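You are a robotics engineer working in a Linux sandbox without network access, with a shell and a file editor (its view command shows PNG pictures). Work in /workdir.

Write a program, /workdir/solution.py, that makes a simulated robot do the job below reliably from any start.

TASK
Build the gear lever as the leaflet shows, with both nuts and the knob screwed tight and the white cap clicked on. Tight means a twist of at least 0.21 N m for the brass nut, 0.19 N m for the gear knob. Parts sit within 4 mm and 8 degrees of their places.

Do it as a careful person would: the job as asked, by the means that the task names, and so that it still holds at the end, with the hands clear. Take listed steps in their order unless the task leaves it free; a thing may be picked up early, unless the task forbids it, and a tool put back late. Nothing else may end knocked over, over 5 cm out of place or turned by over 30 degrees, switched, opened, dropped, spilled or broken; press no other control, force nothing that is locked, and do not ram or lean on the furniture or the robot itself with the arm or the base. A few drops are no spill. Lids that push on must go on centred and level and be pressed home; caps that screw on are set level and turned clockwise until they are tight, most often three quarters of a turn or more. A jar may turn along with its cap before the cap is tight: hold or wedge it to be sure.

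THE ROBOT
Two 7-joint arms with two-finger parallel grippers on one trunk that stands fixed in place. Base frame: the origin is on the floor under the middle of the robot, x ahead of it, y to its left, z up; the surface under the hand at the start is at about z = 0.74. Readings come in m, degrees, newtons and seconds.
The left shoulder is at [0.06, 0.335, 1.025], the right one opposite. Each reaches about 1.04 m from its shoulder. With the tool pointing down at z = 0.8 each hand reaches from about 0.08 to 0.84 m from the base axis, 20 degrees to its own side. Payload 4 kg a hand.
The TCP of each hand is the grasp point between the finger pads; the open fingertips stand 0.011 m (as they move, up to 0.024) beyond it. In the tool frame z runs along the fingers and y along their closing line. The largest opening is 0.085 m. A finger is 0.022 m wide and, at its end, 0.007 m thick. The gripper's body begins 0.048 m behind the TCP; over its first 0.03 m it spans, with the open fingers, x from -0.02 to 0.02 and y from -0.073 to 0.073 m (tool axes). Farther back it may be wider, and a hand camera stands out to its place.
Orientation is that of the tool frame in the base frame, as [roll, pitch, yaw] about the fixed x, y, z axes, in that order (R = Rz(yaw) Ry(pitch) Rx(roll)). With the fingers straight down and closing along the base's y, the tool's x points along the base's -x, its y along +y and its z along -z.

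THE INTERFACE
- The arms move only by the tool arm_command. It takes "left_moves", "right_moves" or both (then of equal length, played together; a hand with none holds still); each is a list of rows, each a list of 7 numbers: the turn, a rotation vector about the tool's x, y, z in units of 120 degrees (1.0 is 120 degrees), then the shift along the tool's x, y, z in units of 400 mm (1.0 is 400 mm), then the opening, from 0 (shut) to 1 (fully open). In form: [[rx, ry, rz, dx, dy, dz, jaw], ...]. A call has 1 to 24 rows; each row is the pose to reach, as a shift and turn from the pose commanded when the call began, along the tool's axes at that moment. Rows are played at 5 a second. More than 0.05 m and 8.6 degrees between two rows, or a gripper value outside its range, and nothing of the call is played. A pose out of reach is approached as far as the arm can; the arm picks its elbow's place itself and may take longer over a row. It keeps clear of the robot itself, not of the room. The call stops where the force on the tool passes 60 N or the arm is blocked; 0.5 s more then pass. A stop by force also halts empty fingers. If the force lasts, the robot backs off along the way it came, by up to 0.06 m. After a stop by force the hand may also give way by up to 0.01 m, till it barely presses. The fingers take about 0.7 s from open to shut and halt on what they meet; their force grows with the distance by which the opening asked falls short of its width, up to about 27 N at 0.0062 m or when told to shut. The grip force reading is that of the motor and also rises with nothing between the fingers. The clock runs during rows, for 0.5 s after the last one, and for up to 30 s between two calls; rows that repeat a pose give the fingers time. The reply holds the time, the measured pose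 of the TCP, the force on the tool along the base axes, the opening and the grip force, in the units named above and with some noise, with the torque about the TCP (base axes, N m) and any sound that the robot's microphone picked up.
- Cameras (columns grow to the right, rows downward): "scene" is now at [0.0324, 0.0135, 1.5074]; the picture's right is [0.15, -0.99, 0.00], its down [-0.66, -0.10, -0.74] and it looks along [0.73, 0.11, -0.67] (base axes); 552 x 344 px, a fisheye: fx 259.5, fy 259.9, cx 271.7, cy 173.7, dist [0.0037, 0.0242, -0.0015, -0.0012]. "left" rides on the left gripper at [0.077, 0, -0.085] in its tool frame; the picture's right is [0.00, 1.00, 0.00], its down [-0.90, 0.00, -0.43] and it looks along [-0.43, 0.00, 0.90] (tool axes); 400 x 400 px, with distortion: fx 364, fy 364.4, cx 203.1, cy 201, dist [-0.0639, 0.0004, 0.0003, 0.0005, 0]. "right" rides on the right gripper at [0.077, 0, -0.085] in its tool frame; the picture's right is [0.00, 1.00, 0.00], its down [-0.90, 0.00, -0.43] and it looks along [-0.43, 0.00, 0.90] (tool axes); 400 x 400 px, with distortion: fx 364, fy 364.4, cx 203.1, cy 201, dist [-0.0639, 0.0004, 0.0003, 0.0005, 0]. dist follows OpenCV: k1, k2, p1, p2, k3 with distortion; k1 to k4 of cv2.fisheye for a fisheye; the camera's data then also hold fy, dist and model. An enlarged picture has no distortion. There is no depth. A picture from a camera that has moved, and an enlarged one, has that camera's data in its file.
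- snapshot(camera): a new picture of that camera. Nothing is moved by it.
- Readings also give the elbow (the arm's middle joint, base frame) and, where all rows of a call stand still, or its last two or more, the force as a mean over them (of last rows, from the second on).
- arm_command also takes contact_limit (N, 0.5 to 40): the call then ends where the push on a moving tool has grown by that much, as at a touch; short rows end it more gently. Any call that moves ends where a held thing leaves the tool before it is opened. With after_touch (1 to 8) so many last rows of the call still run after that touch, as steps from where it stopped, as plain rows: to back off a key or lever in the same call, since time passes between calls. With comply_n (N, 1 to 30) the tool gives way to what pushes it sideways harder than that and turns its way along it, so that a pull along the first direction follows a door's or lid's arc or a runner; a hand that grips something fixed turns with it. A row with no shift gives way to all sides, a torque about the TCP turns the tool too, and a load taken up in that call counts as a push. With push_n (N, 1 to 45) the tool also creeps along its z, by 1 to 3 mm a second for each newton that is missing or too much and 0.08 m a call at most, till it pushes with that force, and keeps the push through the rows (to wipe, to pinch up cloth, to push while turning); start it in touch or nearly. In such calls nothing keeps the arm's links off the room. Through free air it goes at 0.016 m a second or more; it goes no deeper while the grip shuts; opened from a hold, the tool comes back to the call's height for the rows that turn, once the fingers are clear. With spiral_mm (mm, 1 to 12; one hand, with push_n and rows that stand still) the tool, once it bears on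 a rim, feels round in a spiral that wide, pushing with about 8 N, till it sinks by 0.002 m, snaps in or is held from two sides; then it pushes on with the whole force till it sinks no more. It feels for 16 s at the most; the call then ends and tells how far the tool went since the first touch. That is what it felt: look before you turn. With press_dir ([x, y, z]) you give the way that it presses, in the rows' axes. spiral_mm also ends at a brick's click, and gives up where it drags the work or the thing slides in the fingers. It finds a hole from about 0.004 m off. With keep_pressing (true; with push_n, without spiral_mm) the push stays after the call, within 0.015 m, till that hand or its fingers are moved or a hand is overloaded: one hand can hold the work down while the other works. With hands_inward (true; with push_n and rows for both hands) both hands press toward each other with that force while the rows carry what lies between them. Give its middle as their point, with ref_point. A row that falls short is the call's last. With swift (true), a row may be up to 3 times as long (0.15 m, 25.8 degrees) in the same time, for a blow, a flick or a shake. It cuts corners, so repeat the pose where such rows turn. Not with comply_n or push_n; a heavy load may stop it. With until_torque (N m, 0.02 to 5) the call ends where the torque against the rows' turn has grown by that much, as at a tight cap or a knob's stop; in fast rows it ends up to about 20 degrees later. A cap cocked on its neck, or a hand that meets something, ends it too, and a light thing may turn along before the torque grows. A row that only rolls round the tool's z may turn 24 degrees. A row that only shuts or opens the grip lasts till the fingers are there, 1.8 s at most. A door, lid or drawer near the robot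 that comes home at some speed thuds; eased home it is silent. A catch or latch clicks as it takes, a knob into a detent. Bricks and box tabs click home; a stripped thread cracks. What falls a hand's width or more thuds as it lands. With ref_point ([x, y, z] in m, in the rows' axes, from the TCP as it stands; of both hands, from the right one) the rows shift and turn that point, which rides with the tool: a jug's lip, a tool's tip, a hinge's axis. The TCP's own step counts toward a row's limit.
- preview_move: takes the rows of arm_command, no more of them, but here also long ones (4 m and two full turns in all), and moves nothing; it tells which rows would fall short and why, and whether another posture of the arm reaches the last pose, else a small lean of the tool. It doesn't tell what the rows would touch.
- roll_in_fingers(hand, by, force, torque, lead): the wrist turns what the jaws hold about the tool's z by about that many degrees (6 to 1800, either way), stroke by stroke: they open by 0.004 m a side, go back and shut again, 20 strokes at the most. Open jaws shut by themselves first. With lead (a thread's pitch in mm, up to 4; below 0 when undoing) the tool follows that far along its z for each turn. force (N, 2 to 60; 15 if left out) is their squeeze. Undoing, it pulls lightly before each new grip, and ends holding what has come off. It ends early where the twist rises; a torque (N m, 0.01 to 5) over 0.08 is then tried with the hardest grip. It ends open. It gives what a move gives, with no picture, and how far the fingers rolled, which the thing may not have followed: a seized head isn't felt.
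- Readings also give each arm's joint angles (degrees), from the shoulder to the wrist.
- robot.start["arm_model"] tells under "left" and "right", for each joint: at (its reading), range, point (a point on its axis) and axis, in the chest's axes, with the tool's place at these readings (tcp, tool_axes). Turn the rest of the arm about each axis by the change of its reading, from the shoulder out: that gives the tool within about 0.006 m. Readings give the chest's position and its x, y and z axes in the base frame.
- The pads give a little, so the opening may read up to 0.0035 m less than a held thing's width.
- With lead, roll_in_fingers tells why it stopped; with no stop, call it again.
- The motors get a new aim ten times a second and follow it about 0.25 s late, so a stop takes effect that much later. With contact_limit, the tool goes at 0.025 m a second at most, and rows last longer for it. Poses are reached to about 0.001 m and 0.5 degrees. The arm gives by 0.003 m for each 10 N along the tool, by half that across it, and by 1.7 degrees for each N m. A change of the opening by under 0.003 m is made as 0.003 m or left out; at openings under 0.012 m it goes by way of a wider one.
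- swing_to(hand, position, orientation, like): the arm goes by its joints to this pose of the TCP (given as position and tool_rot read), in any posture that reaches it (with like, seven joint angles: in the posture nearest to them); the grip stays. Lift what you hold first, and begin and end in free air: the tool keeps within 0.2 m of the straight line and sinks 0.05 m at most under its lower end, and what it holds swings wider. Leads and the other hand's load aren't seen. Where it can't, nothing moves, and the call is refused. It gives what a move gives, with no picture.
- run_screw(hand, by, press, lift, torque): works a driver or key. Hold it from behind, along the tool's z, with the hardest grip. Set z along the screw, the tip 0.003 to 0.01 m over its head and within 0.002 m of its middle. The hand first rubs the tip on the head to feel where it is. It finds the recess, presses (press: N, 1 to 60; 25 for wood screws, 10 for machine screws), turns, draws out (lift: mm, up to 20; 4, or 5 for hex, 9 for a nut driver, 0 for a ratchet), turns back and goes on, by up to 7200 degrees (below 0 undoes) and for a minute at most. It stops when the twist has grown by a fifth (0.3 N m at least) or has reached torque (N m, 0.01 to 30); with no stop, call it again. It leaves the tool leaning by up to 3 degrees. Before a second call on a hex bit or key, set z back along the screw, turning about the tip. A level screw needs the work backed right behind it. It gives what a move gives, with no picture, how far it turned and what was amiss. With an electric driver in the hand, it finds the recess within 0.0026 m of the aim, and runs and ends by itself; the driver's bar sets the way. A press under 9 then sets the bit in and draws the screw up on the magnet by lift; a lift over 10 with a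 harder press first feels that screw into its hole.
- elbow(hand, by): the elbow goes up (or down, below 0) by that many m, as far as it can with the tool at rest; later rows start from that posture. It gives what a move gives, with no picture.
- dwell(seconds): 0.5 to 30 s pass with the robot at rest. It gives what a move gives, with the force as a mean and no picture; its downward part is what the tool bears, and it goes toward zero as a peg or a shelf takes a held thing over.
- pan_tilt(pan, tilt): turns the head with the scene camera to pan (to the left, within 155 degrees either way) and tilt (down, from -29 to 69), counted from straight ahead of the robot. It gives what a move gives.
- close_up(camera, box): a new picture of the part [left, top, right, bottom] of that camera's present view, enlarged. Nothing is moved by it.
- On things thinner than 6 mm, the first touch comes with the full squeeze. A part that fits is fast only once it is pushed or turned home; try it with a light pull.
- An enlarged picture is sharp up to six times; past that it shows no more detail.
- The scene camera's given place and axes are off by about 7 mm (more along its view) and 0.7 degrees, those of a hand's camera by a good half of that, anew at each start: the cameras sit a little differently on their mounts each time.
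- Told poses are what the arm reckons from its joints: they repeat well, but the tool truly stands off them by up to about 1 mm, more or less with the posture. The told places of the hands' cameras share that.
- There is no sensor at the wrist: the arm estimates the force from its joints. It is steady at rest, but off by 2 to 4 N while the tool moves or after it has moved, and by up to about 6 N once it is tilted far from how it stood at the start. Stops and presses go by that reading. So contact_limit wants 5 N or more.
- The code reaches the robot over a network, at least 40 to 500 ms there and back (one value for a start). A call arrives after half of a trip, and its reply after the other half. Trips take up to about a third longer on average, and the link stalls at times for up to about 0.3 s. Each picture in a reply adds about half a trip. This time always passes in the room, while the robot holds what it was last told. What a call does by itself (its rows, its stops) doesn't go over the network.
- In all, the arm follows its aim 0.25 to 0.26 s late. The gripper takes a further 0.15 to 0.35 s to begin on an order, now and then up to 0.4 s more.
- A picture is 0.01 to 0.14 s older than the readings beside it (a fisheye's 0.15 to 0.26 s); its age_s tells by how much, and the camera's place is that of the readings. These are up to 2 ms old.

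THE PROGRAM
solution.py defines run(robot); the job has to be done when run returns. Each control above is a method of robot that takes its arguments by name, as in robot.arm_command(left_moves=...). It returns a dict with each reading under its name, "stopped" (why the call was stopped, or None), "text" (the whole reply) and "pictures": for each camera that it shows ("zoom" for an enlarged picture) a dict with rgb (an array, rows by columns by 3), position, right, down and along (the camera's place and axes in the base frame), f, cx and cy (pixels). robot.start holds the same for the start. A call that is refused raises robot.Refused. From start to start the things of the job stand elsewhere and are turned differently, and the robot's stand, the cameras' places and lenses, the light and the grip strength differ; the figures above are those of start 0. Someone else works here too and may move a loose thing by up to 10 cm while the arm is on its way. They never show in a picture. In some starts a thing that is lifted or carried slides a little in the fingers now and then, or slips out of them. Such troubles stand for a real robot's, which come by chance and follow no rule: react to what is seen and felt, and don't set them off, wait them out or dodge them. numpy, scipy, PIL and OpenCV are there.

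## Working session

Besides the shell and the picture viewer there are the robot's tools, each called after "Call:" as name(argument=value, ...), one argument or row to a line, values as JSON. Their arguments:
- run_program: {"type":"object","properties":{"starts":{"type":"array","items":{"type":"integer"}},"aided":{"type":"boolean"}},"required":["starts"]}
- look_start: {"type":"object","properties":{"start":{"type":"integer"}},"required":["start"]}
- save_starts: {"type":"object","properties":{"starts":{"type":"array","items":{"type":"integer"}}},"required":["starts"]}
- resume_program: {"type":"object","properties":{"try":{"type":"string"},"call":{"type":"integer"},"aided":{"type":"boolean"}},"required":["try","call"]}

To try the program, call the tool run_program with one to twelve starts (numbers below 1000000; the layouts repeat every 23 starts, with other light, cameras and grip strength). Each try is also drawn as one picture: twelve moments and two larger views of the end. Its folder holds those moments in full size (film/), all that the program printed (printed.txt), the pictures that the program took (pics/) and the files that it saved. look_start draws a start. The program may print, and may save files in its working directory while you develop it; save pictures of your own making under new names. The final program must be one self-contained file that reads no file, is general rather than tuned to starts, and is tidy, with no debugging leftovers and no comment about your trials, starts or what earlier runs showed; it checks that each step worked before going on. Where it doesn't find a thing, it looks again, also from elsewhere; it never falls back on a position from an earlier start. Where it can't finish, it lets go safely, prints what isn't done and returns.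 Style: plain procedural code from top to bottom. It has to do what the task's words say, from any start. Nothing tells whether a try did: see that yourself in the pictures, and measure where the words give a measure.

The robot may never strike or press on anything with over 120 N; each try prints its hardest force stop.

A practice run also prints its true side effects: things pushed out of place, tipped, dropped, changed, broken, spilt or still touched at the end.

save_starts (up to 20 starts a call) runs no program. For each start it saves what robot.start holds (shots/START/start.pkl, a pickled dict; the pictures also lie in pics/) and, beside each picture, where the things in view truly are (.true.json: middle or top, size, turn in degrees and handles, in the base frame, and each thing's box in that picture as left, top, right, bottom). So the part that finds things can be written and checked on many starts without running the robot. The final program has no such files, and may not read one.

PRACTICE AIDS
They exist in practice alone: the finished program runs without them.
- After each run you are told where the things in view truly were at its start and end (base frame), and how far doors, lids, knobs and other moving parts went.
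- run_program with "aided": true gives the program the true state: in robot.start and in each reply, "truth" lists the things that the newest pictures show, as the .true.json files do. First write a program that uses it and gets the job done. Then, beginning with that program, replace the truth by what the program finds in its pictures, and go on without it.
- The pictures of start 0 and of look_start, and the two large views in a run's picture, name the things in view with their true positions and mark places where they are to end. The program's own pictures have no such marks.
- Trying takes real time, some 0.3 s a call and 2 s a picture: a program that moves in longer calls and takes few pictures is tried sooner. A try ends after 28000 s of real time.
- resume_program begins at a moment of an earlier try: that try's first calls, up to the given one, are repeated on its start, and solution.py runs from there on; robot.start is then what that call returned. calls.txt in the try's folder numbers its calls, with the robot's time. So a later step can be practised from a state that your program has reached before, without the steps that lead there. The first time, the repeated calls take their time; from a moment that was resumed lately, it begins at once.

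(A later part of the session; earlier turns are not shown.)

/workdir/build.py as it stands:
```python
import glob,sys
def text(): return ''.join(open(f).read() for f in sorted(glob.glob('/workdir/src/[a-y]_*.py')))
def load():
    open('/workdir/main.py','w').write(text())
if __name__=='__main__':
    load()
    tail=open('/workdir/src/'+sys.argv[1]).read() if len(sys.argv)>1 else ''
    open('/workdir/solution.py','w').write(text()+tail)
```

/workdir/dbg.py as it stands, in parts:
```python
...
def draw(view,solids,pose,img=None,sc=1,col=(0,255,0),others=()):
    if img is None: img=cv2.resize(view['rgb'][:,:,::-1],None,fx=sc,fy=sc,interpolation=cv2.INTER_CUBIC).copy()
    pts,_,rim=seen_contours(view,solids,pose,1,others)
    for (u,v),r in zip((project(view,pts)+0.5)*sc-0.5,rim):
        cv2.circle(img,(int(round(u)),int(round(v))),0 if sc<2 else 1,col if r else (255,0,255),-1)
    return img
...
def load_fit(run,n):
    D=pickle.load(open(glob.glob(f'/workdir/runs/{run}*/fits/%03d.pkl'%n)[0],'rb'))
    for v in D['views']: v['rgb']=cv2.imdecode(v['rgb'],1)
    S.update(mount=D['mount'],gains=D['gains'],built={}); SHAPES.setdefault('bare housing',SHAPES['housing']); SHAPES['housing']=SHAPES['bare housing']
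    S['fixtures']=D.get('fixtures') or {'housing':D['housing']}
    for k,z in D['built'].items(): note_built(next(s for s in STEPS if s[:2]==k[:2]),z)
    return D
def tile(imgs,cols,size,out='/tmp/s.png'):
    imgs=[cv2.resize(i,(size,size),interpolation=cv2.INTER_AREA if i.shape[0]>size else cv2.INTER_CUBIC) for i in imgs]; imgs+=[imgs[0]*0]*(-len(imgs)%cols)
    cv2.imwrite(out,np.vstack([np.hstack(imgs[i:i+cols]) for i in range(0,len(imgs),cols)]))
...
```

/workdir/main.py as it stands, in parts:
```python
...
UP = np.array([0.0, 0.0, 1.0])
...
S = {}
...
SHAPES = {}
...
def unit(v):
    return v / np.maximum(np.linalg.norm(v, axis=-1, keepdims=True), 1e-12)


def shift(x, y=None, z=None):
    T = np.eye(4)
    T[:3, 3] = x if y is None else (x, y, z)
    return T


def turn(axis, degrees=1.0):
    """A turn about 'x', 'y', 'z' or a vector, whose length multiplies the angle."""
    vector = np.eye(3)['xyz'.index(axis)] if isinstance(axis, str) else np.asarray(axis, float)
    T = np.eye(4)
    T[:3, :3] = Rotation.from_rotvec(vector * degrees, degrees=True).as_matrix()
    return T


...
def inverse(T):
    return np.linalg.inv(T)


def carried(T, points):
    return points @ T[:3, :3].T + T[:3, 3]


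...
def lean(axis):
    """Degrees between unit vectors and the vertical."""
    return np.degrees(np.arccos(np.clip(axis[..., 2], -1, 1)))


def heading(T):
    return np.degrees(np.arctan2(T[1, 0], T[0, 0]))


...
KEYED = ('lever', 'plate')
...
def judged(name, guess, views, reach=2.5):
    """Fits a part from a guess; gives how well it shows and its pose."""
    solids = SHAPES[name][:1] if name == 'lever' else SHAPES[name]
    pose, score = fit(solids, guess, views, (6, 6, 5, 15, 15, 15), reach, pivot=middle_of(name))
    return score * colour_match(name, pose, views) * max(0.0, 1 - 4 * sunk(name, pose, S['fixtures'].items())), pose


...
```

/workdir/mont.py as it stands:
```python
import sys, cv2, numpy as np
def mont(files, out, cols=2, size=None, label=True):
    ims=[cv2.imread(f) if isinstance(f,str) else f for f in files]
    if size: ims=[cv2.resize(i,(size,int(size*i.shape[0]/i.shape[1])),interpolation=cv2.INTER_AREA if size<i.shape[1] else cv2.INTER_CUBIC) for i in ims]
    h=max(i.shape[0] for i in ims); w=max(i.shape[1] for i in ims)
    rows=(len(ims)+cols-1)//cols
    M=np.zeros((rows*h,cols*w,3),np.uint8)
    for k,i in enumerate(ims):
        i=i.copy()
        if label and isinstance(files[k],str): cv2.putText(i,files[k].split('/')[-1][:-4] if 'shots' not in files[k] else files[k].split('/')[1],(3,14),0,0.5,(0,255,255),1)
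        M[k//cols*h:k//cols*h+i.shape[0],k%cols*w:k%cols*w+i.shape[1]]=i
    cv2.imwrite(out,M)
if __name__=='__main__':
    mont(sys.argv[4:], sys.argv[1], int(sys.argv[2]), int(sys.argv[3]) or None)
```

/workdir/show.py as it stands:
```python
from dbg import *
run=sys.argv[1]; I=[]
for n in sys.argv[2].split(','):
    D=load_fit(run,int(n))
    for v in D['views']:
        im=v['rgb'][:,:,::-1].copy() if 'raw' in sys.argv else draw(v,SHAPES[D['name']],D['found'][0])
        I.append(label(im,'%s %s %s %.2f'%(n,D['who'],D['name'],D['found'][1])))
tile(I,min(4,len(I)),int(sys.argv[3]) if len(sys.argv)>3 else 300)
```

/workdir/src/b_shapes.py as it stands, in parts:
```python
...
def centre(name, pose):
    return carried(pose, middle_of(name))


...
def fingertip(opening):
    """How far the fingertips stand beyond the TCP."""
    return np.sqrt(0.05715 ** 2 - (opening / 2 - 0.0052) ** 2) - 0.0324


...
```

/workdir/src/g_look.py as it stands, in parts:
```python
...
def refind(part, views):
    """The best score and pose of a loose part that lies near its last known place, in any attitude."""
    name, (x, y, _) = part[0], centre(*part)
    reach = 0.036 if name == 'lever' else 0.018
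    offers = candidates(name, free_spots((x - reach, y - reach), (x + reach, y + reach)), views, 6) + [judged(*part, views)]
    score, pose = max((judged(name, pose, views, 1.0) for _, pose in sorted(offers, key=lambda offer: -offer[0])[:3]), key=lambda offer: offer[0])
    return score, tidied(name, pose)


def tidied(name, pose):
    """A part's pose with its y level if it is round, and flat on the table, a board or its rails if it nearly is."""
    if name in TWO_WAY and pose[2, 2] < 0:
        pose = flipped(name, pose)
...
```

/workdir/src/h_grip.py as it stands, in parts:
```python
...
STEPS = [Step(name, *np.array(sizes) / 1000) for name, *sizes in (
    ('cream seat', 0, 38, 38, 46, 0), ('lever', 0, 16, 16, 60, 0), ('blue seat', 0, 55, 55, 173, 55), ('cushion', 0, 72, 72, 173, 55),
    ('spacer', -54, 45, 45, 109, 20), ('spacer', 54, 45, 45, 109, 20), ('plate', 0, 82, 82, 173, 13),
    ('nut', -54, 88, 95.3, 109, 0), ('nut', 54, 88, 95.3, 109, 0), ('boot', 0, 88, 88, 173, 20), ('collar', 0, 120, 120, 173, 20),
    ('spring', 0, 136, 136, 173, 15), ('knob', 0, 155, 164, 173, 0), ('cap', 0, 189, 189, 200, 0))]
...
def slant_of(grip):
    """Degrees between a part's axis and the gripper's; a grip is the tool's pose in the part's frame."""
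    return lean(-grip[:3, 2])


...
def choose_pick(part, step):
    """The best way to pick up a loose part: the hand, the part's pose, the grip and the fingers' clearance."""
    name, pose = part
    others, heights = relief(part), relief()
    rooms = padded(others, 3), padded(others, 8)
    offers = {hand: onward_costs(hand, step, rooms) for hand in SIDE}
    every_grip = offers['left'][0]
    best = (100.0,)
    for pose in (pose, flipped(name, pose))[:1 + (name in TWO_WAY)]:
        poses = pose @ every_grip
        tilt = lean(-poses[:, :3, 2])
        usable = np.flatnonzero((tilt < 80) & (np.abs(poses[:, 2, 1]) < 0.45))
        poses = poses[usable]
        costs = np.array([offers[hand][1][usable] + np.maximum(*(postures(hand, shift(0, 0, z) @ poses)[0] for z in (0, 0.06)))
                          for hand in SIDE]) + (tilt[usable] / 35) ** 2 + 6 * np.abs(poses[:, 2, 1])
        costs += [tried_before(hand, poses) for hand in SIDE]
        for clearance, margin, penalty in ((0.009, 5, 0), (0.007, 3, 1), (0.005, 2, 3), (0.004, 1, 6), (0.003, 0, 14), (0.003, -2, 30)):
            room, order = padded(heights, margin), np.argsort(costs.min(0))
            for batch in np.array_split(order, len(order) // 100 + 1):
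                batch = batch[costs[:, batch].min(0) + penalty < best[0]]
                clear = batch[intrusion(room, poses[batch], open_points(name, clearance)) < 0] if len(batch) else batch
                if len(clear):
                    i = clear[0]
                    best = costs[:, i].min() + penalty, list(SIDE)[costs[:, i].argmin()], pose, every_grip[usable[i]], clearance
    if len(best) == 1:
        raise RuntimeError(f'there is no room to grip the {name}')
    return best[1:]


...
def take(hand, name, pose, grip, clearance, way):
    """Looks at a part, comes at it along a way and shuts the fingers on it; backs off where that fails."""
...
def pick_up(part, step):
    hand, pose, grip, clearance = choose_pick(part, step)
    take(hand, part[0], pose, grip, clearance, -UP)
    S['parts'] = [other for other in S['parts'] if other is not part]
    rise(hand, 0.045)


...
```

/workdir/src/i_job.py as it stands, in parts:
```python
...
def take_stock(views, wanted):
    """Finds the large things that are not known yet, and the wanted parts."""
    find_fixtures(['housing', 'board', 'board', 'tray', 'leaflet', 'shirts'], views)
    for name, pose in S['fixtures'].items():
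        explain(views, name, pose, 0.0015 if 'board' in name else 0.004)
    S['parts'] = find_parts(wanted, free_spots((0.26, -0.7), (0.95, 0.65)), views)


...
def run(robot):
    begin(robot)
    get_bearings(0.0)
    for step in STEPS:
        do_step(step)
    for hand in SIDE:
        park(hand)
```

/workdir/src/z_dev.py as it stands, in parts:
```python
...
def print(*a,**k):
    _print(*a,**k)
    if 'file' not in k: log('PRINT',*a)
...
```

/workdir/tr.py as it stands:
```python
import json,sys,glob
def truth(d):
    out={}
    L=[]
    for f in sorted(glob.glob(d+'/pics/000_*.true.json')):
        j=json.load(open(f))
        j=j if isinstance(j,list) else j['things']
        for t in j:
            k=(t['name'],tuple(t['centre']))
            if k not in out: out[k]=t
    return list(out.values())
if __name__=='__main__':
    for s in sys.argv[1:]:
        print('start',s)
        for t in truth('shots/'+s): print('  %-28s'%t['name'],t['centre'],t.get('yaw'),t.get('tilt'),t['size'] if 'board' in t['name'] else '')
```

```bash
cd /workdir; sed -n '/STEP 1/,/STEP 2/p' runs/022_start0/log.txt | cut -c1-190; sed -n '/STEP 4/,$p' runs/022_start0/log.txt | cut -c1-190; for k in 5 3; do grep -E "tang at|peck|lowered|PRINT|elbow|swing" runs/022_start$k/log.txt | cut -c1-150; done
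```

```text
  99  162 STEP 1 lever cpu 133
 106  171   fit11 refind lever 0.62 3 views at [592 341 762] moved [-1 -0 0] err[-0.1 0.8 0.1] tilt 95.1/95
 106  171  take left lever slant 105 lean 10 tip 71.0 clearance 9
 109  175   fit12 take lever 0.50 moved [0.1 0.1 0.0] [-0.  -0.1  0.1] err[0.6 -0.5 -0.0] tilt 95.2/95
 111  178   feel short 0.0 dz -0.6
 112  180   took lever w 11.5 26.9 [-0.1, 1.2, 0.7]
 115  181   fit13 measure_grip lever 0.62 moved [-0.5 -0.8 -0.0] [ 0.   0.  -0.2] err[0.3 -0.6 0.0] tilt 95.2/95
 115  181   fit14 measure_grip lever 0.63 moved [0.3 -0.8 -1.0] [ 0.   0.6 -0.1] err[1.0 -0.6 -0.9] tilt 94.6/95
 115  181   fit15 measure_grip lever 0.63 moved [0.3 -0.8 -1.0] [ 0.   0.7 -0.1] err[1.0 -0.6 -0.9] tilt 94.6/95
 115  181  seating left 351.3
 115  181  hand_over
 118  193     elbow left {}  [] [445.0 19.4 967.0] [1.2, -1.0, -1.9]
 120  193   fit16 measure_grip lever 0.64 moved [-1.4 -0.1 -0.1] [-0.   0.   0.2] err[-1.7 -0.6 -0.2] tilt 29.8/30
 120  193   fit17 measure_grip lever 0.71 moved [0.1 -0.1 -1.8] [-0.   1.1  0.1] err[-0.2 -0.6 -1.9] tilt 28.8/30
 120  193   fit18 measure_grip lever 0.71 moved [0.1 -0.1 -1.8] [-0.   1.1  0.1] err[-0.2 -0.6 -1.9] tilt 28.7/30
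 120  193  take right lever slant 0 lean 29 tip 103.7 clearance 7
 123  197   fit19 take lever 0.55 moved [-2.0 -0.8 -1.2] [-0.   0.7  0.2] err[-0.2 -0.2 -0.5] tilt 29.4/30
 125  201   feel short 0.0 dz -0.2
 126  203   took lever w 11.5 27.0 [-2.1, -0.5, 2.2]
 130  206   fit20 measure_grip lever 0.32 moved [-0.9 0.3 0.0] [-0.2  0.  -0.1] err[2.1 -0.7 -0.3] tilt 29.3/24
 130  206   fit21 measure_grip lever 0.40 moved [-1.8 0.3 -0.6] [-0.2 -2.9 -0.1] err[1.3 -0.7 -0.9] tilt 26.5/24
 130  206   fit22 measure_grip lever 0.65 moved [-3.2 0.3 0.7] [-0.1 -5.4 -0.1] err[-0.2 -0.7 0.5] tilt 24.1/24
 130  206  seating right 4.4
 134  214   fit23 measure_grip lever 0.39 moved [-0.7 0.1 -0.0] [-0.1 -0.2 -0.4] err[0.9 0.2 0.5] tilt 0.2/3
 134  214   fit24 measure_grip lever 0.59 moved [-1.1 0.0 -1.2] [ 0. -3.  0.] err[0.5 0.1 -0.7] tilt 3.0/3
 134  214   fit25 measure_grip lever 0.59 moved [-1.1 0.0 -1.2] [ 0. -3.  0.] err[0.5 0.1 -0.7] tilt 3.0/3
 135  214   fit26 find_housing housing 0.60 moved [-0.6 -0.9 -0.1] [ 0.   0.  -0.1] err[-0.1 0.2] yaw 101.4/-79.0
 143  230   fit27 sight_tang housing 0.55 moved [-1.0 0.3 0.5] [0.  0.1 0.1] err[0.9 0.8] yaw 101.3/-79.0
 143  230   fit28 sight_tang lever 0.71 moved [1.0 0.1 1.1] [-0.1  0.   0. ] err[-0.7 0.2 0.9] tilt 0.2/0
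 143  230   fit29 sight_tang lever 0.59 moved [0.6 0.1 0.7] [ 0.1 -0.1  0.1] err[-0.7 0.2 0.8] tilt 0.2/0
 143  230   tang at [-0.0 0.1 58.3] spin -90.6 axis [-0.2  0.1] true spin 90.0
 151  255     swing_to left {}  [] [500.3 250.4 1040.1] [-0.3, -1.0, -0.5]
 156  268   fit30 sight_tang housing 0.57 moved [-0.9 0.5 0.2] [-0.   0.1  0.1] err[0.6 1.0] yaw 101.3/-79.0
 156  268   fit31 sight_tang lever 0.74 moved [0.2 -0.6 0.2] [ 0.1 -0.4  0. ] err[-0.4 0.8 0.2] tilt 0.6/1
 156  268   fit32 sight_tang lever 0.64 moved [0.4 0.1 0.5] [-0.1 -0.1 -0.2] err[-0.3 0.8 0.0] tilt 0.7/1
 156  268   tang at [-0.7 0.0 58.6] spin -177.4 axis [-0.1  0.7] true spin 1.0
 161  276   feel short 0.0 dz 0.4
 161  276   lowered True foot [-0.2 -0.4 -0.6] [-0.7, -1.2, 2.9]
 165  278   fit33 sighted lever 0.63 moved [1.0 0.4 -2.3] [0.1 0.5 0. ] err[1.0 0.2 -2.5] tilt 0.5/1
 165  278 STEP 2 blue seat cpu 139
 228  390 STEP 4 spacer cpu 145
 233  401     elbow left {}  [] [678.9 335.0 859.4] [-0.2, 0.3, 0.5]
 236  405     elbow left {}  [] [651.9 299.0 821.6] [-0.6, 0.3, 2.3]
 237  405   fit56 refind spacer 0.68 3 views at [693 368 768] moved [-0 -0 -1] err[0.0 0.2 0.5] tilt 0.0/0
 237  405  take left spacer slant 15 lean 15 tip 14.6 clearance 9
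 239  411     elbow left {}  [] [686.8 365.4 840.1] [0.6, 0.9, -0.1]
 240  411   fit57 take spacer 0.59 moved [0.0 -0.0 0.0] [0. 0. 0.] err[0.2 -0.2 -0.5] tilt 0.0/0
 242  414   feel short 0.0 dz -0.6
 243  416   took spacer w 16.0 27.0 [-0.4, 3.2, 0.0]
 245  417   fit58 measure_grip spacer 0.62 moved [-0.3 -1.2 -0.0] [-0.   0.  -0.4] err[0.3 -0.5 0.5] tilt 0.4/0
 245  417   fit59 measure_grip spacer 0.63 moved [-0.0 -1.2 -0.5] [-0.3 -0.1 -0.4] err[0.7 -0.5 0.1] tilt 0.6/0
 245  417   fit60 measure_grip spacer 0.63 moved [0.0 -1.2 -0.5] [-0.3 -0.1 -0.5] err[0.7 -0.5 0.0] tilt 0.7/0
 245  417  seating left 6.4
 247  424     elbow left {}  [] [636.0 -22.4 957.7] [1.3, -0.6, -1.5]
 248  424   fit61 measure_grip spacer 0.64 moved [-1.5 -0.3 -0.0] [0.1 0.1 0.8] err[-0.5 -0.7 -0.0] tilt 0.4/0
 248  424   fit62 measure_grip spacer 0.65 moved [-1.2 -0.3 -0.4] [0.3 0.2 0.4] err[-0.2 -0.8 -0.4] tilt 0.6/0
 248  424   fit63 measure_grip spacer 0.65 moved [-1.2 -0.3 -0.4] [0.3 0.2 0.5] err[-0.2 -0.8 -0.4] tilt 0.6/0
 249  424   fit64 find_housing housing 0.50 moved [0.2 0.2 0.0] [ 0.  0. -0.] err[1.0 0.9] yaw 101.3/-79.0
 255  433   feel short 0.0 dz -0.2
 255  433   lowered True foot [0.3 0.0 17.1] [0.7, 0.7, 0.1]
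 258  436   fit65 sighted spacer 0.60 moved [-0.4 0.1 0.0] [0.  0.1 0. ] err[-0.8 -0.8 -0.8] tilt 0.1/0
 258  436 STEP 5 spacer cpu 148
 264  448     elbow left {}  [] [614.1 319.2 858.4] [0.2, -0.5, -0.6]
 267  453     elbow left {}  [] [587.2 284.7 821.7] [-0.8, 0.7, 0.9]
 268  453   fit66 refind spacer 0.71 3 views at [630 353 768] moved [-0 1 -1] err[0.5 0.3 0.5] tilt 0.0/0
 268  453  take left spacer slant 0 lean 0 tip 6.7 clearance 9
 270  457   fit67 take spacer 0.64 moved [-0.1 0.2 0.0] [-0.2  0.  -0. ] err[0.4 0.4 -0.5] tilt 0.2/0
 275  464   feel short 0.0 dz -0.1
 276  465   took spacer w 16.0 27.0 [-0.6, 1.9, 0.1]
 278  466   fit68 measure_grip spacer 0.68 moved [-0.5 -0.8 -0.0] [ 0.1  0.  -0. ] err[0.3 -0.7 -0.4] tilt 0.2/0
 278  466   fit69 measure_grip spacer 0.69 moved [-0.5 -0.8 -0.0] [ 0.3  0.1 -0. ] err[0.3 -0.7 -0.4] tilt 0.1/0
 278  466   fit70 measure_grip spacer 0.69 moved [-0.5 -0.8 -0.0] [ 0.3  0.1 -0. ] err[0.3 -0.7 -0.4] tilt 0.1/0
 278  466  seating left 2.1
 280  470   fit71 measure_grip spacer 0.70 moved [0.4 -0.1 0.0] [ 0.1 -0.  -0. ] err[0.6 -0.2 -0.6] tilt 0.3/0
 280  470   fit72 measure_grip spacer 0.70 moved [0.2 -0.1 0.3] [ 0.3  0.1 -0. ] err[0.4 -0.2 -0.3] tilt 0.5/0
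 280  470   fit73 measure_grip spacer 0.70 moved [0.2 -0.1 0.3] [ 0.3  0.1 -0. ] err[0.4 -0.2 -0.3] tilt 0.5/0
 281  470   fit74 find_housing housing 0.49 moved [0.0 -0.2 0.0] [ 0.   0.  -0.1] err[0.8 1.1] yaw 101.3/-79.0
 287  479   feel short 0.0 dz -0.0
 287  479   lowered True foot [0.2 0.3 20.0] [-0.5, 1.4, -0.1]
 290  481   fit75 sighted spacer 0.78 moved [-0.1 -0.1 -0.3] [-0.1 -0.2  0. ] err[0.1 0.1 -1.0] tilt 0.2/0
 290  481 STEP 6 plate cpu 151
 297  491   fit76 refind plate 0.61 3 views at [678 210 766] moved [-0 -1 -0] err[0.9 0.5 0.5] tilt 0.0/0
 297  491  take left plate slant 0 lean 0 tip 9.5 clearance 9
 299  499     elbow left {}  [] [677.8 209.4 841.6] [-0.2, 0.9, -1.6]
 301  499   fit77 take plate 0.66 moved [-0.3 -0.0 0.0] [ 1.   1.  -0.3] err[-0.1 -1.0 -0.5] tilt 1.4/0
 306  505   feel short 0.0 dz -0.1
 307  507   took plate w 30.0 26.8 [0.7, 1.4, 0.2]
 310  508   fit78 measure_grip plate 0.63 moved [-0.2 -0.9 -0.1] [-0.3 -0.4 -0.2] err[-0.5 -1.1 0.2] tilt 1.3/0
 310  508   fit79 measure_grip plate 0.66 moved [-0.2 -0.9 0.0] [-1.4 -0.7 -0.5] err[-0.5 -1.2 0.2] tilt 0.4/0
 310  508   fit80 measure_grip plate 0.66 moved [-0.2 -0.9 -0.0] [-1.4 -0.7 -0.5] err[-0.5 -1.2 0.2] tilt 0.4/0
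 310  508  seating left 4.8
 313  512   fit81 measure_grip plate 0.67 moved [0.2 -0.0 -0.1] [-0.2 -0.2  0.2] err[-0.6 -0.5 0.1] tilt 0.2/1
 313  512   fit82 measure_grip plate 0.68 moved [0.4 -0.0 -0.5] [-0.3 -0.1  0.1] err[-0.4 -0.5 -0.3] tilt 0.3/1
 313  512   fit83 measure_grip plate 0.68 moved [0.4 -0.0 -0.5] [-0.3 -0.1  0.2] err[-0.4 -0.5 -0.3] tilt 0.2/1
 314  512   fit84 find_housing housing 0.52 moved [0.0 0.1 0.0] [-0.   0.   0.1] err[0.8 1.0] yaw 101.3/-79.0
 317  520   feel short 0.0 dz 0.0
 317  520   lowered True foot [-0.0 -0.2 7.4] [0.3, 0.7, -1.6]
 321  523   fit85 sighted plate 0.70 moved [-0.2 0.2 0.8] [ 0.5  1.  -0.3] err[-0.1 -1.1 0.1] tilt 1.1/0
 321  523 END cpu 156
   3    8     elbow left {}  [] [462.3 285.6 1015.0] [0.0, 0.2, -0.4]
  31   45     elbow left {}  [] [563.4 57.6 937.1] [-1.1, -0.2, -1.2]
  37   60     swing_to left {}  [] [500.4 249.6 1040.3] [0.5, 0.3, -1.3]
  65   89     elbow right {}  [] [562.6 67.3 937.2] [-0.5, -0.9, 1.5]
  76  142     elbow left {}  [] [504.6 226.6 821.5] [0.5, 0.9, 0.4]
  89  162     elbow left {}  [] [599.6 59.0 877.3] [1.6, 0.5, -1.8]
  95  168   lowered True foot [-0.3 -0.5 2.1] [0.1, 1.2, 4.6]
 107  189     elbow left {}  [] [718.3 413.7 956.4] [-0.8, 0.0, -1.6]
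 108  190     elbow left {}  [] [718.3 413.6 956.0] [-0.9, 0.0, -1.5]
 120  203     elbow left {}  [] [718.6 414.2 923.2] [0.4, 0.3, -4.2]
 121  204     elbow left {}  [] [718.6 414.1 923.0] [0.5, 0.2, -4.1]
 137  237   tang at [-0.3 -0.1 59.4] spin 42.4 axis [0.1 0.4] true spin 43.0
 146  257     elbow right {}  [] [525.6 58.4 910.9] [0.6, -1.3, 1.1]
 151  269   tang at [-0.1 -1.1 59.4] spin 1.1 axis [0.2 0.6] true spin 1.0
 156  277   lowered True foot [-1.0 -0.1 -0.2] [-0.1, 1.7, -0.2]
 166  295     elbow left {}  [] [614.9 406.4 847.7] [1.1, 1.4, 0.0]
 169  300     elbow left {}  [] [602.3 336.6 851.4] [2.1, -0.5, 3.5]
 172  308     elbow left {}  [] [637.6 441.7 825.0] [-0.6, -0.1, -1.2]
 191  332   lowered True foot [-0.6 0.5 43.6] [-0.8, 1.3, -0.1]
 196  338     elbow left {}  [] [633.9 70.6 952.2] [0.4, 0.8, 0.4]
 201  349     elbow left {}  [] [566.2 383.2 847.1] [0.9, -0.1, 0.3]
 207  364     elbow left {}  [] [573.3 415.0 825.7] [0.8, 0.5, -1.5]
 226  388   lowered True foot [0.3 -0.5 23.8] [1.1, 1.7, 0.2]
 232  400     elbow left {}  [] [593.5 437.0 823.3] [0.5, 0.7, -1.0]
 256  431   lowered True foot [-0.3 -1.0 19.9] [0.2, 3.9, 0.8]
 269  459     elbow left {}  [] [600.4 359.8 840.2] [0.1, 0.9, -1.5]
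 287  482   lowered True foot [0.6 0.6 20.0] [1.5, -1.0, -0.5]
 295  495     elbow left {}  [] [655.8 271.4 915.5] [0.9, 1.8, 1.5]
 298  500     elbow left {}  [] [630.0 213.5 879.0] [1.6, 2.4, 0.8]
 313  522     elbow left {}  [] [621.7 103.7 966.6] [-0.7, 0.9, -4.0]
 322  533   lowered True foot [0.1 -0.9 6.4] [1.9, -0.3, -1.4]
  30   43     elbow left {}  [] [575.0 33.2 937.0] [-1.5, -0.6, -0.4]
  36   56     swing_to left {}  [] [500.2 250.0 1040.3] [0.1, -0.5, -1.1]
  64   84     elbow right {}  [] [576.3 40.2 936.8] [-0.2, 0.4, -1.0]
  70  126     swing_to right {}  [] [500.3 -250.1 1039.8] [-0.7, 1.7, -0.9]
  75  135     elbow left {}  [] [637.9 348.9 844.8] [0.8, -1.1, -0.1]
  80  149     elbow left {}  [] [668.7 380.6 829.6] [-0.7, -0.3, -0.6]
  95  168   lowered True foot [-0.5 -0.3 0.9] [-1.3, -0.1, 3.1]
 101  179     elbow left {}  [] [671.8 466.8 930.6] [-1.9, 0.3, -0.3]
 117  201     elbow left {}  [] [614.1 37.7 980.3] [0.2, -0.4, -2.9]
 132  228     elbow right {}  [] [537.2 39.7 913.1] [0.0, 0.6, -1.3]
 133  228   tang at [-0.6 -0.5 62.5] spin -93.8 axis [ 0.6 -0.4] true spin 88.0
 143  256   tang at [1.2 0.4 62.6] spin -175.1 axis [-0.6 -1.4] true spin 2.0
 145  260   lowered True foot [0.1 0.1 -0.2] [0.2, -0.4, 0.4]
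 152  269 PRINT Trouble: the right hand fell short of its aim.
 160  291     elbow left {}  [] [648.6 211.2 845.9] [-1.8, -0.3, -0.2]
 186  336   lowered True foot [1.2 -0.3 41.6] [0.0, -0.3, 0.5]
 194  349     elbow left {}  [] [581.5 318.6 844.2] [0.9, -1.1, 0.0]
 197  354     elbow left {}  [] [545.9 297.4 814.1] [0.7, -1.6, 1.2]
 201  364     elbow left {}  [] [597.9 351.7 825.5] [1.2, -0.1, -0.7]
 220  387   lowered True foot [-0.8 -0.8 24.6] [0.0, -1.0, 0.5]
 226  398     elbow left {}  [] [609.2 314.9 825.6] [-1.3, -0.7, 0.1]
 250  428   lowered True foot [-0.1 0.2 20.1] [1.0, -0.1, -0.6]
 257  444     elbow left {}  [] [589.2 450.0 837.7] [-0.8, 0.3, 0.5]
 260  448     elbow left {}  [] [596.8 389.0 836.1] [1.5, -1.3, 0.6]
 265  458     elbow left {}  [] [646.7 419.9 1080.7] [-0.6, -0.7, 0.5]
 312  526     elbow left {}  [] [556.6 324.5 844.1] [1.1, -2.1, 1.0]
 325  546     elbow left {}  [] [448.6 10.6 794.6] [-0.5, -0.4, -1.4]
 338  574     elbow left {}  [] [436.9 -5.4 829.8] [0.0, -0.8, -0.2]
 356  597   lowered True foot [-0.8 0.2 19.1] [0.3, 1.2, -0.1]
 366  615     elbow left {}  [] [667.7 192.4 877.8] [-0.1, -1.9, 0.0]
 382  640     elbow left {}  [] [629.1 70.3 967.5] [0.5, -0.8, -3.0]
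 383  642     elbow left {}  [] [629.1 70.3 967.4] [0.5, -0.8, -3.0]
 392  653   lowered True foot [-0.1 -0.9 7.0] [0.0, -1.0, -1.9]
```

```bash
cd /workdir; sed -n '/STEP 1/,/Traceback/p' runs/022_start7/log.txt | cut -c1-200
```

```text
 100  191 STEP 1 lever cpu 132
 103  201     elbow left {}  [] [715.3 311.9 894.4] [1.0, -1.2, -1.6]
 109  212   fit11 refind lever 0.24 3 views at [760 280 746] moved [-0 1 1] err[2.6 -2.3 -5.8] tilt 92.8/95
 109  212  search
 152  254 stock ['housing', 'second board', 'first board', 'tray', 'leaflet', 'shirts'] [('collar', '[581 -432 760]'), ('blue seat', '[612 229 760]'), ('plate', '[676 94 767]'), ('lever', '[759 279 74
 160  304   fit12 refind lever 0.31 3 views at [758 277 749] moved [-1 -2 2] err[1.3 -4.8 -2.6] tilt 95.7/95
 160  304  take left lever slant 105 lean 17 tip 69.4 clearance 3
 165  316   fit13 take lever 0.44 moved [-0.0 -1.6 0.4] [-0.  -0.2  0. ] err[0.9 3.7 1.9] tilt 95.9/95
 170  324     arm_command left {'contact_limit': 10} stopped in row 5 (left hand): the force on the tool changed by as much as was asked; the commanded pose now lies on the row's line, as far along as
 170  324   feel short 18.6 dz 18.6
 172  326 PRINT Trouble: the fingers missed the lever.
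 175  333     elbow left {}  [] [705.6 255.3 898.7] [1.3, 0.8, 0.1]
 178  338     elbow left {}  [] [679.6 195.9 862.1] [2.6, 1.0, 0.0]
 182  350     elbow left {}  [] [638.3 260.5 852.8] [3.1, 1.8, 0.4]
 183  350   fit14 refind lever 0.52 3 views at [758 281 752] moved [-0 4 3] err[1.3 -1.0 -0.1] tilt 95.0/95
 183  350 PRINT Trouble: there is no room to grip the lever.
 185  356 PRINT Trouble: the left hand fell short of its aim.
 188  368     elbow left {}  [] [730.9 315.6 905.6] [0.5, 0.2, -2.1]
 191  385     swing_to left {}  [] [500.0 249.8 1039.8] [1.2, -0.7, -1.2]
 196  397   fit15 refind lever 0.54 3 views at [758 281 752] moved [-0 0 0] err[1.0 -1.0 0.3] tilt 95.1/95
 196  397 PRINT Trouble: there is no room to grip the lever.
 199  409     elbow left {}  [] [730.8 315.3 905.3] [0.5, 0.2, -2.9]
 205  419   fit16 refind lever 0.53 3 views at [758 281 752] moved [0 -0 -0] err[1.1 -1.0 0.1] tilt 95.1/95
 205  419 PRINT Trouble: there is no room to grip the lever.
 207  425 PRINT Trouble: the left hand fell short of its aim.
 207  425 Traceback (most recent call last):
```

```bash
cd /workdir; python3 show.py 022_start7 11,12,13,14 340
```

```text
(no output)
```

View /tmp/s.png

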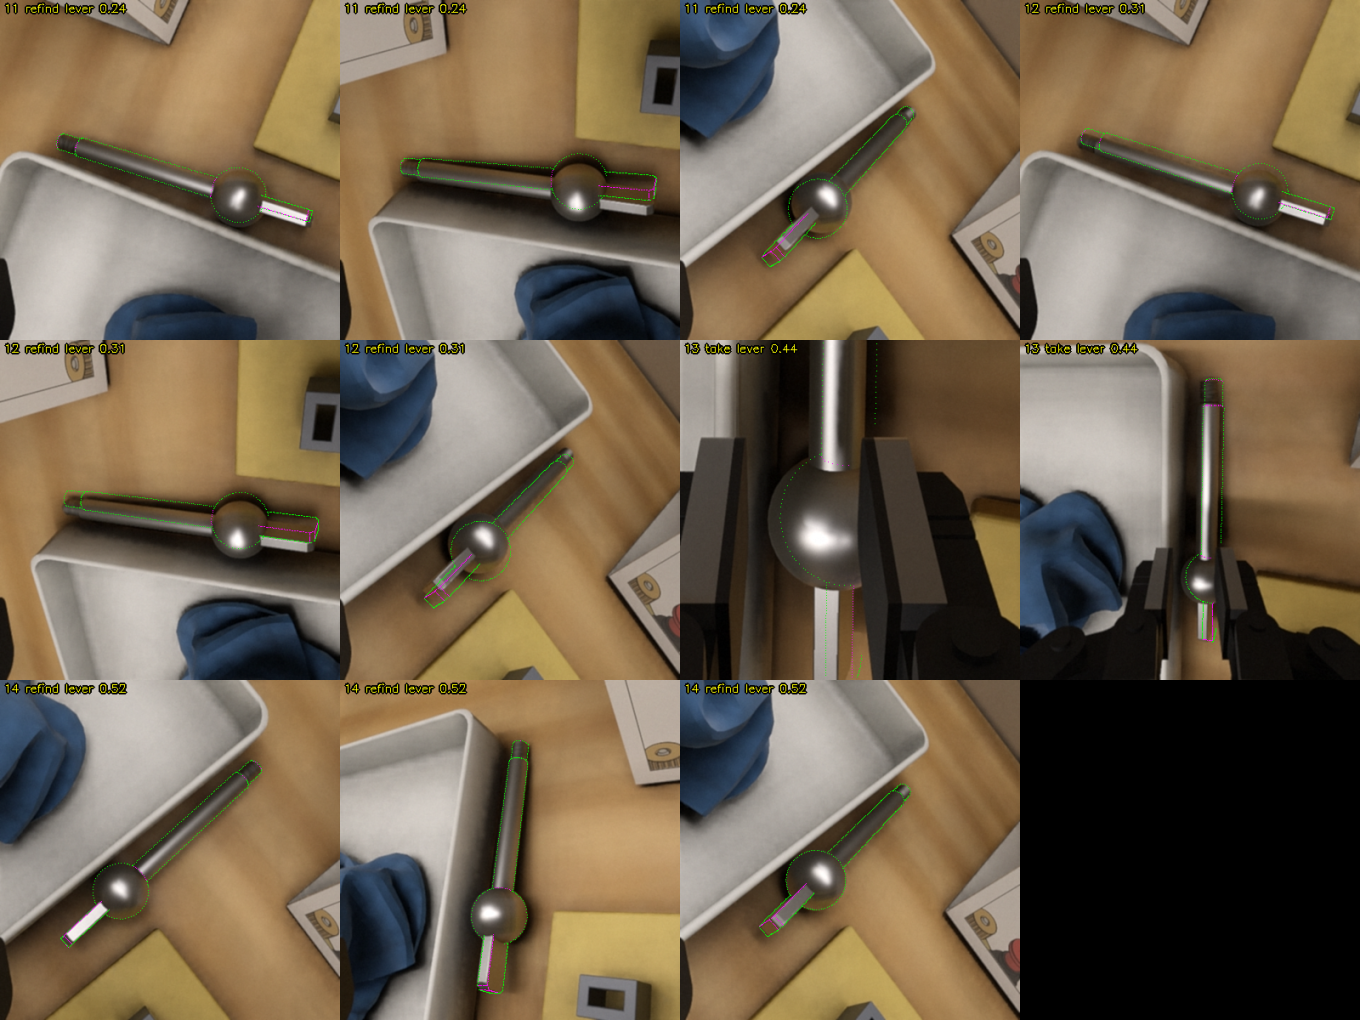

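```bash
cd /workdir; python3 tr.py 7 | cut -c1-200; cat > /tmp/t1.py <<'E'
import sys; sys.path.insert(0,'/workdir')
from dbg import *
D=load_fit('022_start7',14)
for n,p in S['fixtures'].items(): print(n,p[:3,3].round(4),round(heading(p),1))
pose=D['found'][0]
print(carried(inverse(S['fixtures']['tray']),carried(pose,UP*np.array([[0],[.04],[.07],[.1],[.138]]))).round(4))
I=[]
for n in (11,14):
  D=load_fit('022_start7',n)
  for v in D['views']: I.append(draw(v,SHAPES['tray'][:1],S['fixtures']['tray']))
tile(I,3,400)
E
python3 /tmp/t1.py
```

```text
start 7
  lever housing                [0.602, -0.124, 0.792] 103.0 0 
  gear lever                   [0.757, 0.282, 0.752] 31.0 95 
  cream ball seat              [0.534, 0.061, 0.759] -92.0 0 
  blue ball seat               [0.611, 0.229, 0.759] -16.0 0 
  rubber cushion               [0.514, 0.233, 0.754] -77.0 0 
  cover plate                  [0.675, 0.094, 0.766] -92.0 0 
  cover spacer                 [0.622, 0.032, 0.768] -150.0 0 
  cover spacer                 [0.62, 0.094, 0.768] -144.0 0 
  lever boot                   [0.583, -0.29, 0.766] 85.0 0 
  reverse collar               [0.581, -0.433, 0.758] -87.0 0 
  collar spring                [0.691, -0.436, 0.759] -175.0 0 
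  brass nut                    [0.704, -0.288, 0.757] -126.0 0 
  brass nut                    [0.54, -0.35, 0.757] 101.0 0 
  gear knob                    [0.686, -0.365, 0.77] -90.0 0 
  gate cap                     [0.643, -0.464, 0.755] -57.0 0 
  second yellow parts board    [0.608, -0.405, 0.751] -90.0 0 [0.24, 0.23, 0.022]
housing [ 0.6029 -0.1242  0.7402] 102.2
second board [ 0.6078 -0.4047  0.7398] -90.3
first board [0.6084 0.1342 0.7402] -91.8
tray [0.6492 0.4502 0.74  ] -89.9
leaflet [7.841e-01 5.000e-04 7.400e-01] -92.9
shirts [ 0.609  -0.6957  0.74  ] -91.3
[[0.1732 0.0331 0.0186]
 [0.1712 0.0729 0.0151]
 [0.1697 0.1027 0.0125]
 [0.1683 0.1326 0.0099]
 [0.1664 0.1704 0.0065]]
```

View /tmp/s.png

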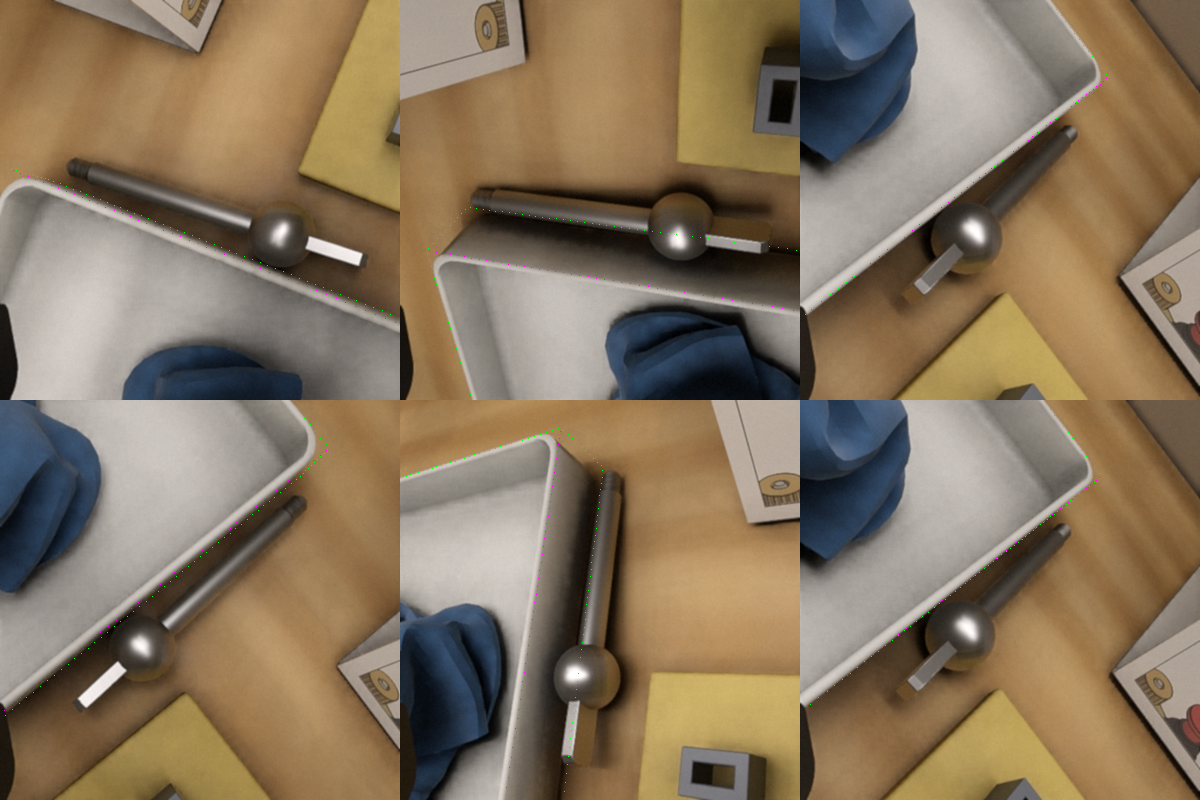

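```bash
cd /workdir; python3 - <<'E'
def sub(f,a,b,n=1):
    s=open('src/'+f).read(); assert s.count(a)>=1,(f,a); open('src/'+f,'w').write(s.replace(a,b) if n==0 else s.replace(a,b,n))
sub('g_look.py',"""    score, pose = max((judged(name, pose, views, 1.0) for _, pose in sorted(offers, key=lambda offer: -offer[0])[:3]), key=lambda offer: offer[0])
    return score, tidied(name, pose)
""","""    score, pose = max((judged(name, pose, views, 1.0) for _, pose in sorted(offers, key=lambda offer: -offer[0])[:3]), key=lambda offer: offer[0])
    for jolt in np.random.default_rng(0).normal(0, 1, (24 if score < 0.5 else 6, 2, 3)):
        middle = centre(name, pose)
        guess = shift(middle + 0.003 * jolt[0]) @ turn(jolt[1], 1.5 if name in KEYED else 6) @ shift(-middle) @ pose
        score, pose = max((score, pose), judged(name, guess, views, 2.0), key=lambda offer: offer[0])
    return score, tidied(name, pose)
""")
sub('h_grip.py',"(np.abs(poses[:, 2, 1]) < 0.45)","(np.abs(poses[:, 2, 1]) < 0.55)")
sub('h_grip.py',"(0.003, -2, 30)):","(0.003, -2, 30), (0.002, -4, 50)):")
sub('h_grip.py',"    take(hand, part[0], pose, grip, clearance, -UP)","    closing = (pose @ grip)[:3, 1]\n    take(hand, part[0], pose, grip, clearance, unit(closing * closing[2] - UP))")
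E
cat > /tmp/t1.py <<'E'
import sys; sys.path.insert(0,'/workdir')
from dbg import *
for n in (11,12,14):
  D=load_fit('022_start7',n); t=time.time()
  sc,p=refind(('lever',D['pose']),D['views']); print(n,round(sc,2),(centre('lever',p)*1000).round(1),lean(p[:3,2]).round(1),time.time()-t)
St=pickle.load(open('/workdir/runs/022_start7/state1.pkl','rb')); S.update({k:St[k] for k in('held','failed','opening')}); S['parts']=[q for q in St['parts'] if q[0]!='lever']+[('lever',p)]
h,pose,g,c=choose_pick(S['parts'][-1],STEPS[1]); T=pose@g
print(h,c,slant_of(g),T.round(3),carried(g,UP*fingertip(0.0116)))
E
python3 /tmp/t1.py
```

```text
11 0.39 [758.2 279.3 754.3] 91.9 2.4033360481262207
12 0.52 [758.  281.1 752.3] 95.0 2.963876962661743
14 0.52 [758.2 281.  751.9] 95.0 1.237316370010376
left 0.002 105.00000000000001 [[ 0.987  0.001  0.159  0.748]
 [-0.078 -0.867  0.492  0.27 ]
 [ 0.139 -0.498 -0.856  0.77 ]
 [ 0.     0.     0.     1.   ]] [0.00334607 0.00193185 0.07046385]
```

```bash
cd /workdir; ls runs/022_start0/*.pkl; grep -h -E "calibrated|stock|STEP 0" runs/022_start0/log.txt | cut -c1-100; cat > /tmp/t2.py <<'E'
import sys; sys.path.insert(0,'/workdir')
from dbg import *
import cProfile,pstats,resource
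cv2.setNumThreads(1)
D=pickle.load(open(sorted(glob.glob('/workdir/runs/022_start0/stock*.pkl'))[0],'rb'))
for v in D['views']: v['rgb']=cv2.imdecode(v['rgb'],1)
S.update(mount=D['mount'],gains=D['gains'],built={},fixtures={'housing':D['fixtures']['housing']})
cProfile.run("take_stock(D['views'],D['wanted'])",'/tmp/prof')
pstats.Stats('/tmp/prof').sort_stats('cumtime').print_stats(22)
print(resource.getrusage(0).ru_maxrss/1000)
E
python3 /tmp/t2.py | cut -c1-130 | grep -v '^$'; grep -h "stock" runs/022_start*/log.txt | sed 's/.*missing/missing/'
```

```text
runs/022_start0/state0.pkl
runs/022_start0/state1.pkl
runs/022_start0/state2.pkl
runs/022_start0/state3.pkl
runs/022_start0/state4.pkl
runs/022_start0/state5.pkl
runs/022_start0/state6.pkl
runs/022_start0/stock66.pkl
  34   48 calibrated left [-1.0 0.2 2.3 2.1 -0.8 -0.8] [645.1 -8.1]
  66   84 calibrated right [3.1 -0.9 0.6 4.1 1.3 1.5] [644.3 -8.8]
  66   84 stock ['housing', 'second board', 'first board', 'tray', 'leaflet', 'shirts'] [('collar', 
  66   84 STEP 0 cream seat cpu 130
Thu Dec 24 05:05:26 2026    /tmp/prof
         51024560 function calls (50935964 primitive calls) in 147.189 seconds
   Ordered by: cumulative time
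   List reduced from 280 to 22 due to restriction <22>
   ncalls  tottime  percall  cumtime  percall filename:lineno(function)
        1    0.000    0.000  147.189  147.189 {built-in method builtins.exec}
        1    0.000    0.000  147.189  147.189 <string>:1(<module>)
        1    0.000    0.000  147.189  147.189 /workdir/main.py:1460(take_stock)
        1    0.001    0.001  103.368  103.368 /workdir/main.py:690(find_parts)
       12    0.002    0.000  103.273    8.606 /workdir/main.py:665(candidates)
       33    0.149    0.005   88.134    2.671 /workdir/main.py:585(guesses)
     1219   33.622    0.028   87.729    0.072 /workdir/main.py:526(match)
      312    0.857    0.003   50.033    0.160 /workdir/main.py:377(fit)
        1    0.016    0.016   43.771   43.771 /workdir/main.py:626(find_fixtures)
        5    0.004    0.001   43.754    8.751 /workdir/main.py:602(find_fixture)
    20824    0.491    0.000   37.901    0.002 /workdir/main.py:345(seen_contours)
154734/72372    0.109    0.000   35.424    0.000 {built-in method builtins.sorted}
      213    0.000    0.000   35.372    0.166 /workdir/main.py:675(<genexpr>)
      201    0.004    0.000   35.371    0.176 /workdir/main.py:644(judged)
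    33984    9.052    0.000   29.974    0.001 /workdir/main.py:318(behind_grippers)
  2111883   24.752    0.000   24.752    0.000 {method 'reduce' of 'numpy.ufunc' objects}
    21122    5.564    0.000   16.732    0.001 /workdir/main.py:245(contours)
  1391591    0.590    0.000   11.647    0.000 {method 'sum' of 'numpy.ndarray' objects}
     5324    6.278    0.001   11.261    0.002 /workdir/main.py:506(templates)
424.508
missing [] cpu 129
missing [] cpu 128
missing [] cpu 269
missing [] cpu 124
missing [] cpu 128
missing ['lever'] cpu 245
```

```bash
cd /workdir; sed -n '/STEP 2/,/refind/p;/STEP 5/,/STEP 6/p' runs/022_start3/log.txt | grep -v elbow | cut -c1-170; python3 show.py 022_start3 $(grep -E "refind spacer" runs/022_start3/log.txt | sed 's/.*fit\([0-9]*\) .*/\1/' | tail -3 | paste -sd,) 300
```

```text
 149  263 STEP 2 blue seat cpu 137
 152  269 PRINT Trouble: the right hand fell short of its aim.
 165  303   fit27 refind blue seat 0.62 3 views at [667 173 758] moved [0 -1 -0] err[2.1 -0.8 -0.5] tilt 0.0/0
 253  431 STEP 5 spacer cpu 145
 263  452   fit59 refind spacer 0.26 3 views at [605 423 748] moved [1 -1 1] err[0.4 -0.6 -0.1] tilt 89.9/90
 263  452  search
 305  481 stock ['housing', 'second board', 'first board', 'tray', 'leaflet', 'shirts'] [('collar', '[603 -320 759]'), ('plate', '[747 271 764]'), ('knob', '[762 -100 760
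 313  526   fit60 refind spacer 0.34 3 views at [607 417 752] moved [-1 -0 4] err[2.0 -7.1 3.9] tilt 79.6/90
 313  526  take left spacer slant 30 lean 50 tip 12.7 clearance 9
 315  531   fit61 take spacer 0.33 moved [-0.5 0.6 -0.6] [ 1.4  0.1 -1.1] err[-2.1 2.6 -8.5] tilt 79.7/90
 320  537   feel short 0.0 dz -0.6
 321  538   took spacer w 16.0 22.7 [2.5, -1.0, 0.2]
 323  540   fit62 measure_grip spacer 0.18 moved [-1.4 0.0 -0.0] [ 0.   0.  -0.3] err[-3.2 0.5 -8.5] tilt 79.7/90
 323  540   fit63 measure_grip spacer 0.29 moved [-0.5 0.0 -2.2] [ 0.1  5.9 -0.5] err[-2.3 0.5 -10.7] tilt 85.6/90
 323  540   fit64 measure_grip spacer 0.36 moved [-0.6 -0.1 -3.0] [ 0.3 12.7 -1.4] err[-2.4 0.4 -11.6] tilt 92.4/90
 323  540  seating left 112.8
 323  540  set_down
 326  548     arm_command left {'contact_limit': 8} stopped in row 6 (left hand): the force on the tool changed by as much as was asked; the commanded pose now lies on th
 326  548   feel short 11.5 dz 11.4
 335  564   fit65 refind spacer 0.67 3 views at [438 -6 758] moved [-3 -5 -10] err[-0.1 -1.4 0.5] tilt 0.0/180
 335  564  take left spacer slant 0 lean 0 tip 3.7 clearance 9
 339  574   fit66 take spacer 0.70 moved [-0.3 -1.6 0.0] [ 0.1 -0.4  0. ] err[1.1 -1.6 -0.5] tilt 0.4/180
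 344  581   feel short 0.0 dz -0.0
 345  582   took spacer w 16.0 22.8 [-0.8, -0.7, 0.2]
 347  584   fit67 measure_grip spacer 0.70 moved [0.4 -0.2 0.0] [ 0. -0. -0.] err[0.5 -1.4 -0.2] tilt 0.5/180
 347  584   fit68 measure_grip spacer 0.71 moved [-0.7 -0.2 1.2] [ 0.1  0.6 -0. ] err[-0.5 -1.3 1.0] tilt 0.3/180
 347  584   fit69 measure_grip spacer 0.71 moved [-0.7 -0.2 1.2] [ 0.2  0.6 -0. ] err[-0.5 -1.3 1.0] tilt 0.3/180
 347  584  seating left 4.2
 349  588   fit70 measure_grip spacer 0.71 moved [0.9 0.2 0.0] [ 0.1 -0.  -0. ] err[2.2 -0.5 -1.2] tilt 0.2/180
 349  588   fit71 measure_grip spacer 0.74 moved [-0.3 0.3 1.4] [ 0.3  0.6 -0. ] err[1.0 -0.5 0.2] tilt 0.8/180
 349  588   fit72 measure_grip spacer 0.74 moved [-0.3 0.3 1.4] [ 0.3  0.6 -0. ] err[1.0 -0.5 0.2] tilt 0.8/180
 350  588   fit73 find_housing housing 0.46 moved [0.9 -0.3 -0.0] [ 0.  0. -0.] err[2.0 0.2] yaw 20.6/-159.0
 356  597   feel short 0.0 dz -0.9
 356  597   lowered True foot [-0.8 0.2 19.1] [0.3, 1.2, -0.1]
 359  600   fit74 sighted spacer 0.74 moved [-0.4 -0.4 0.7] [ 0.2 -0.3 -0. ] err[1.3 -0.8 0.2] tilt 0.3/180
 359  600 STEP 6 plate cpu 275
```

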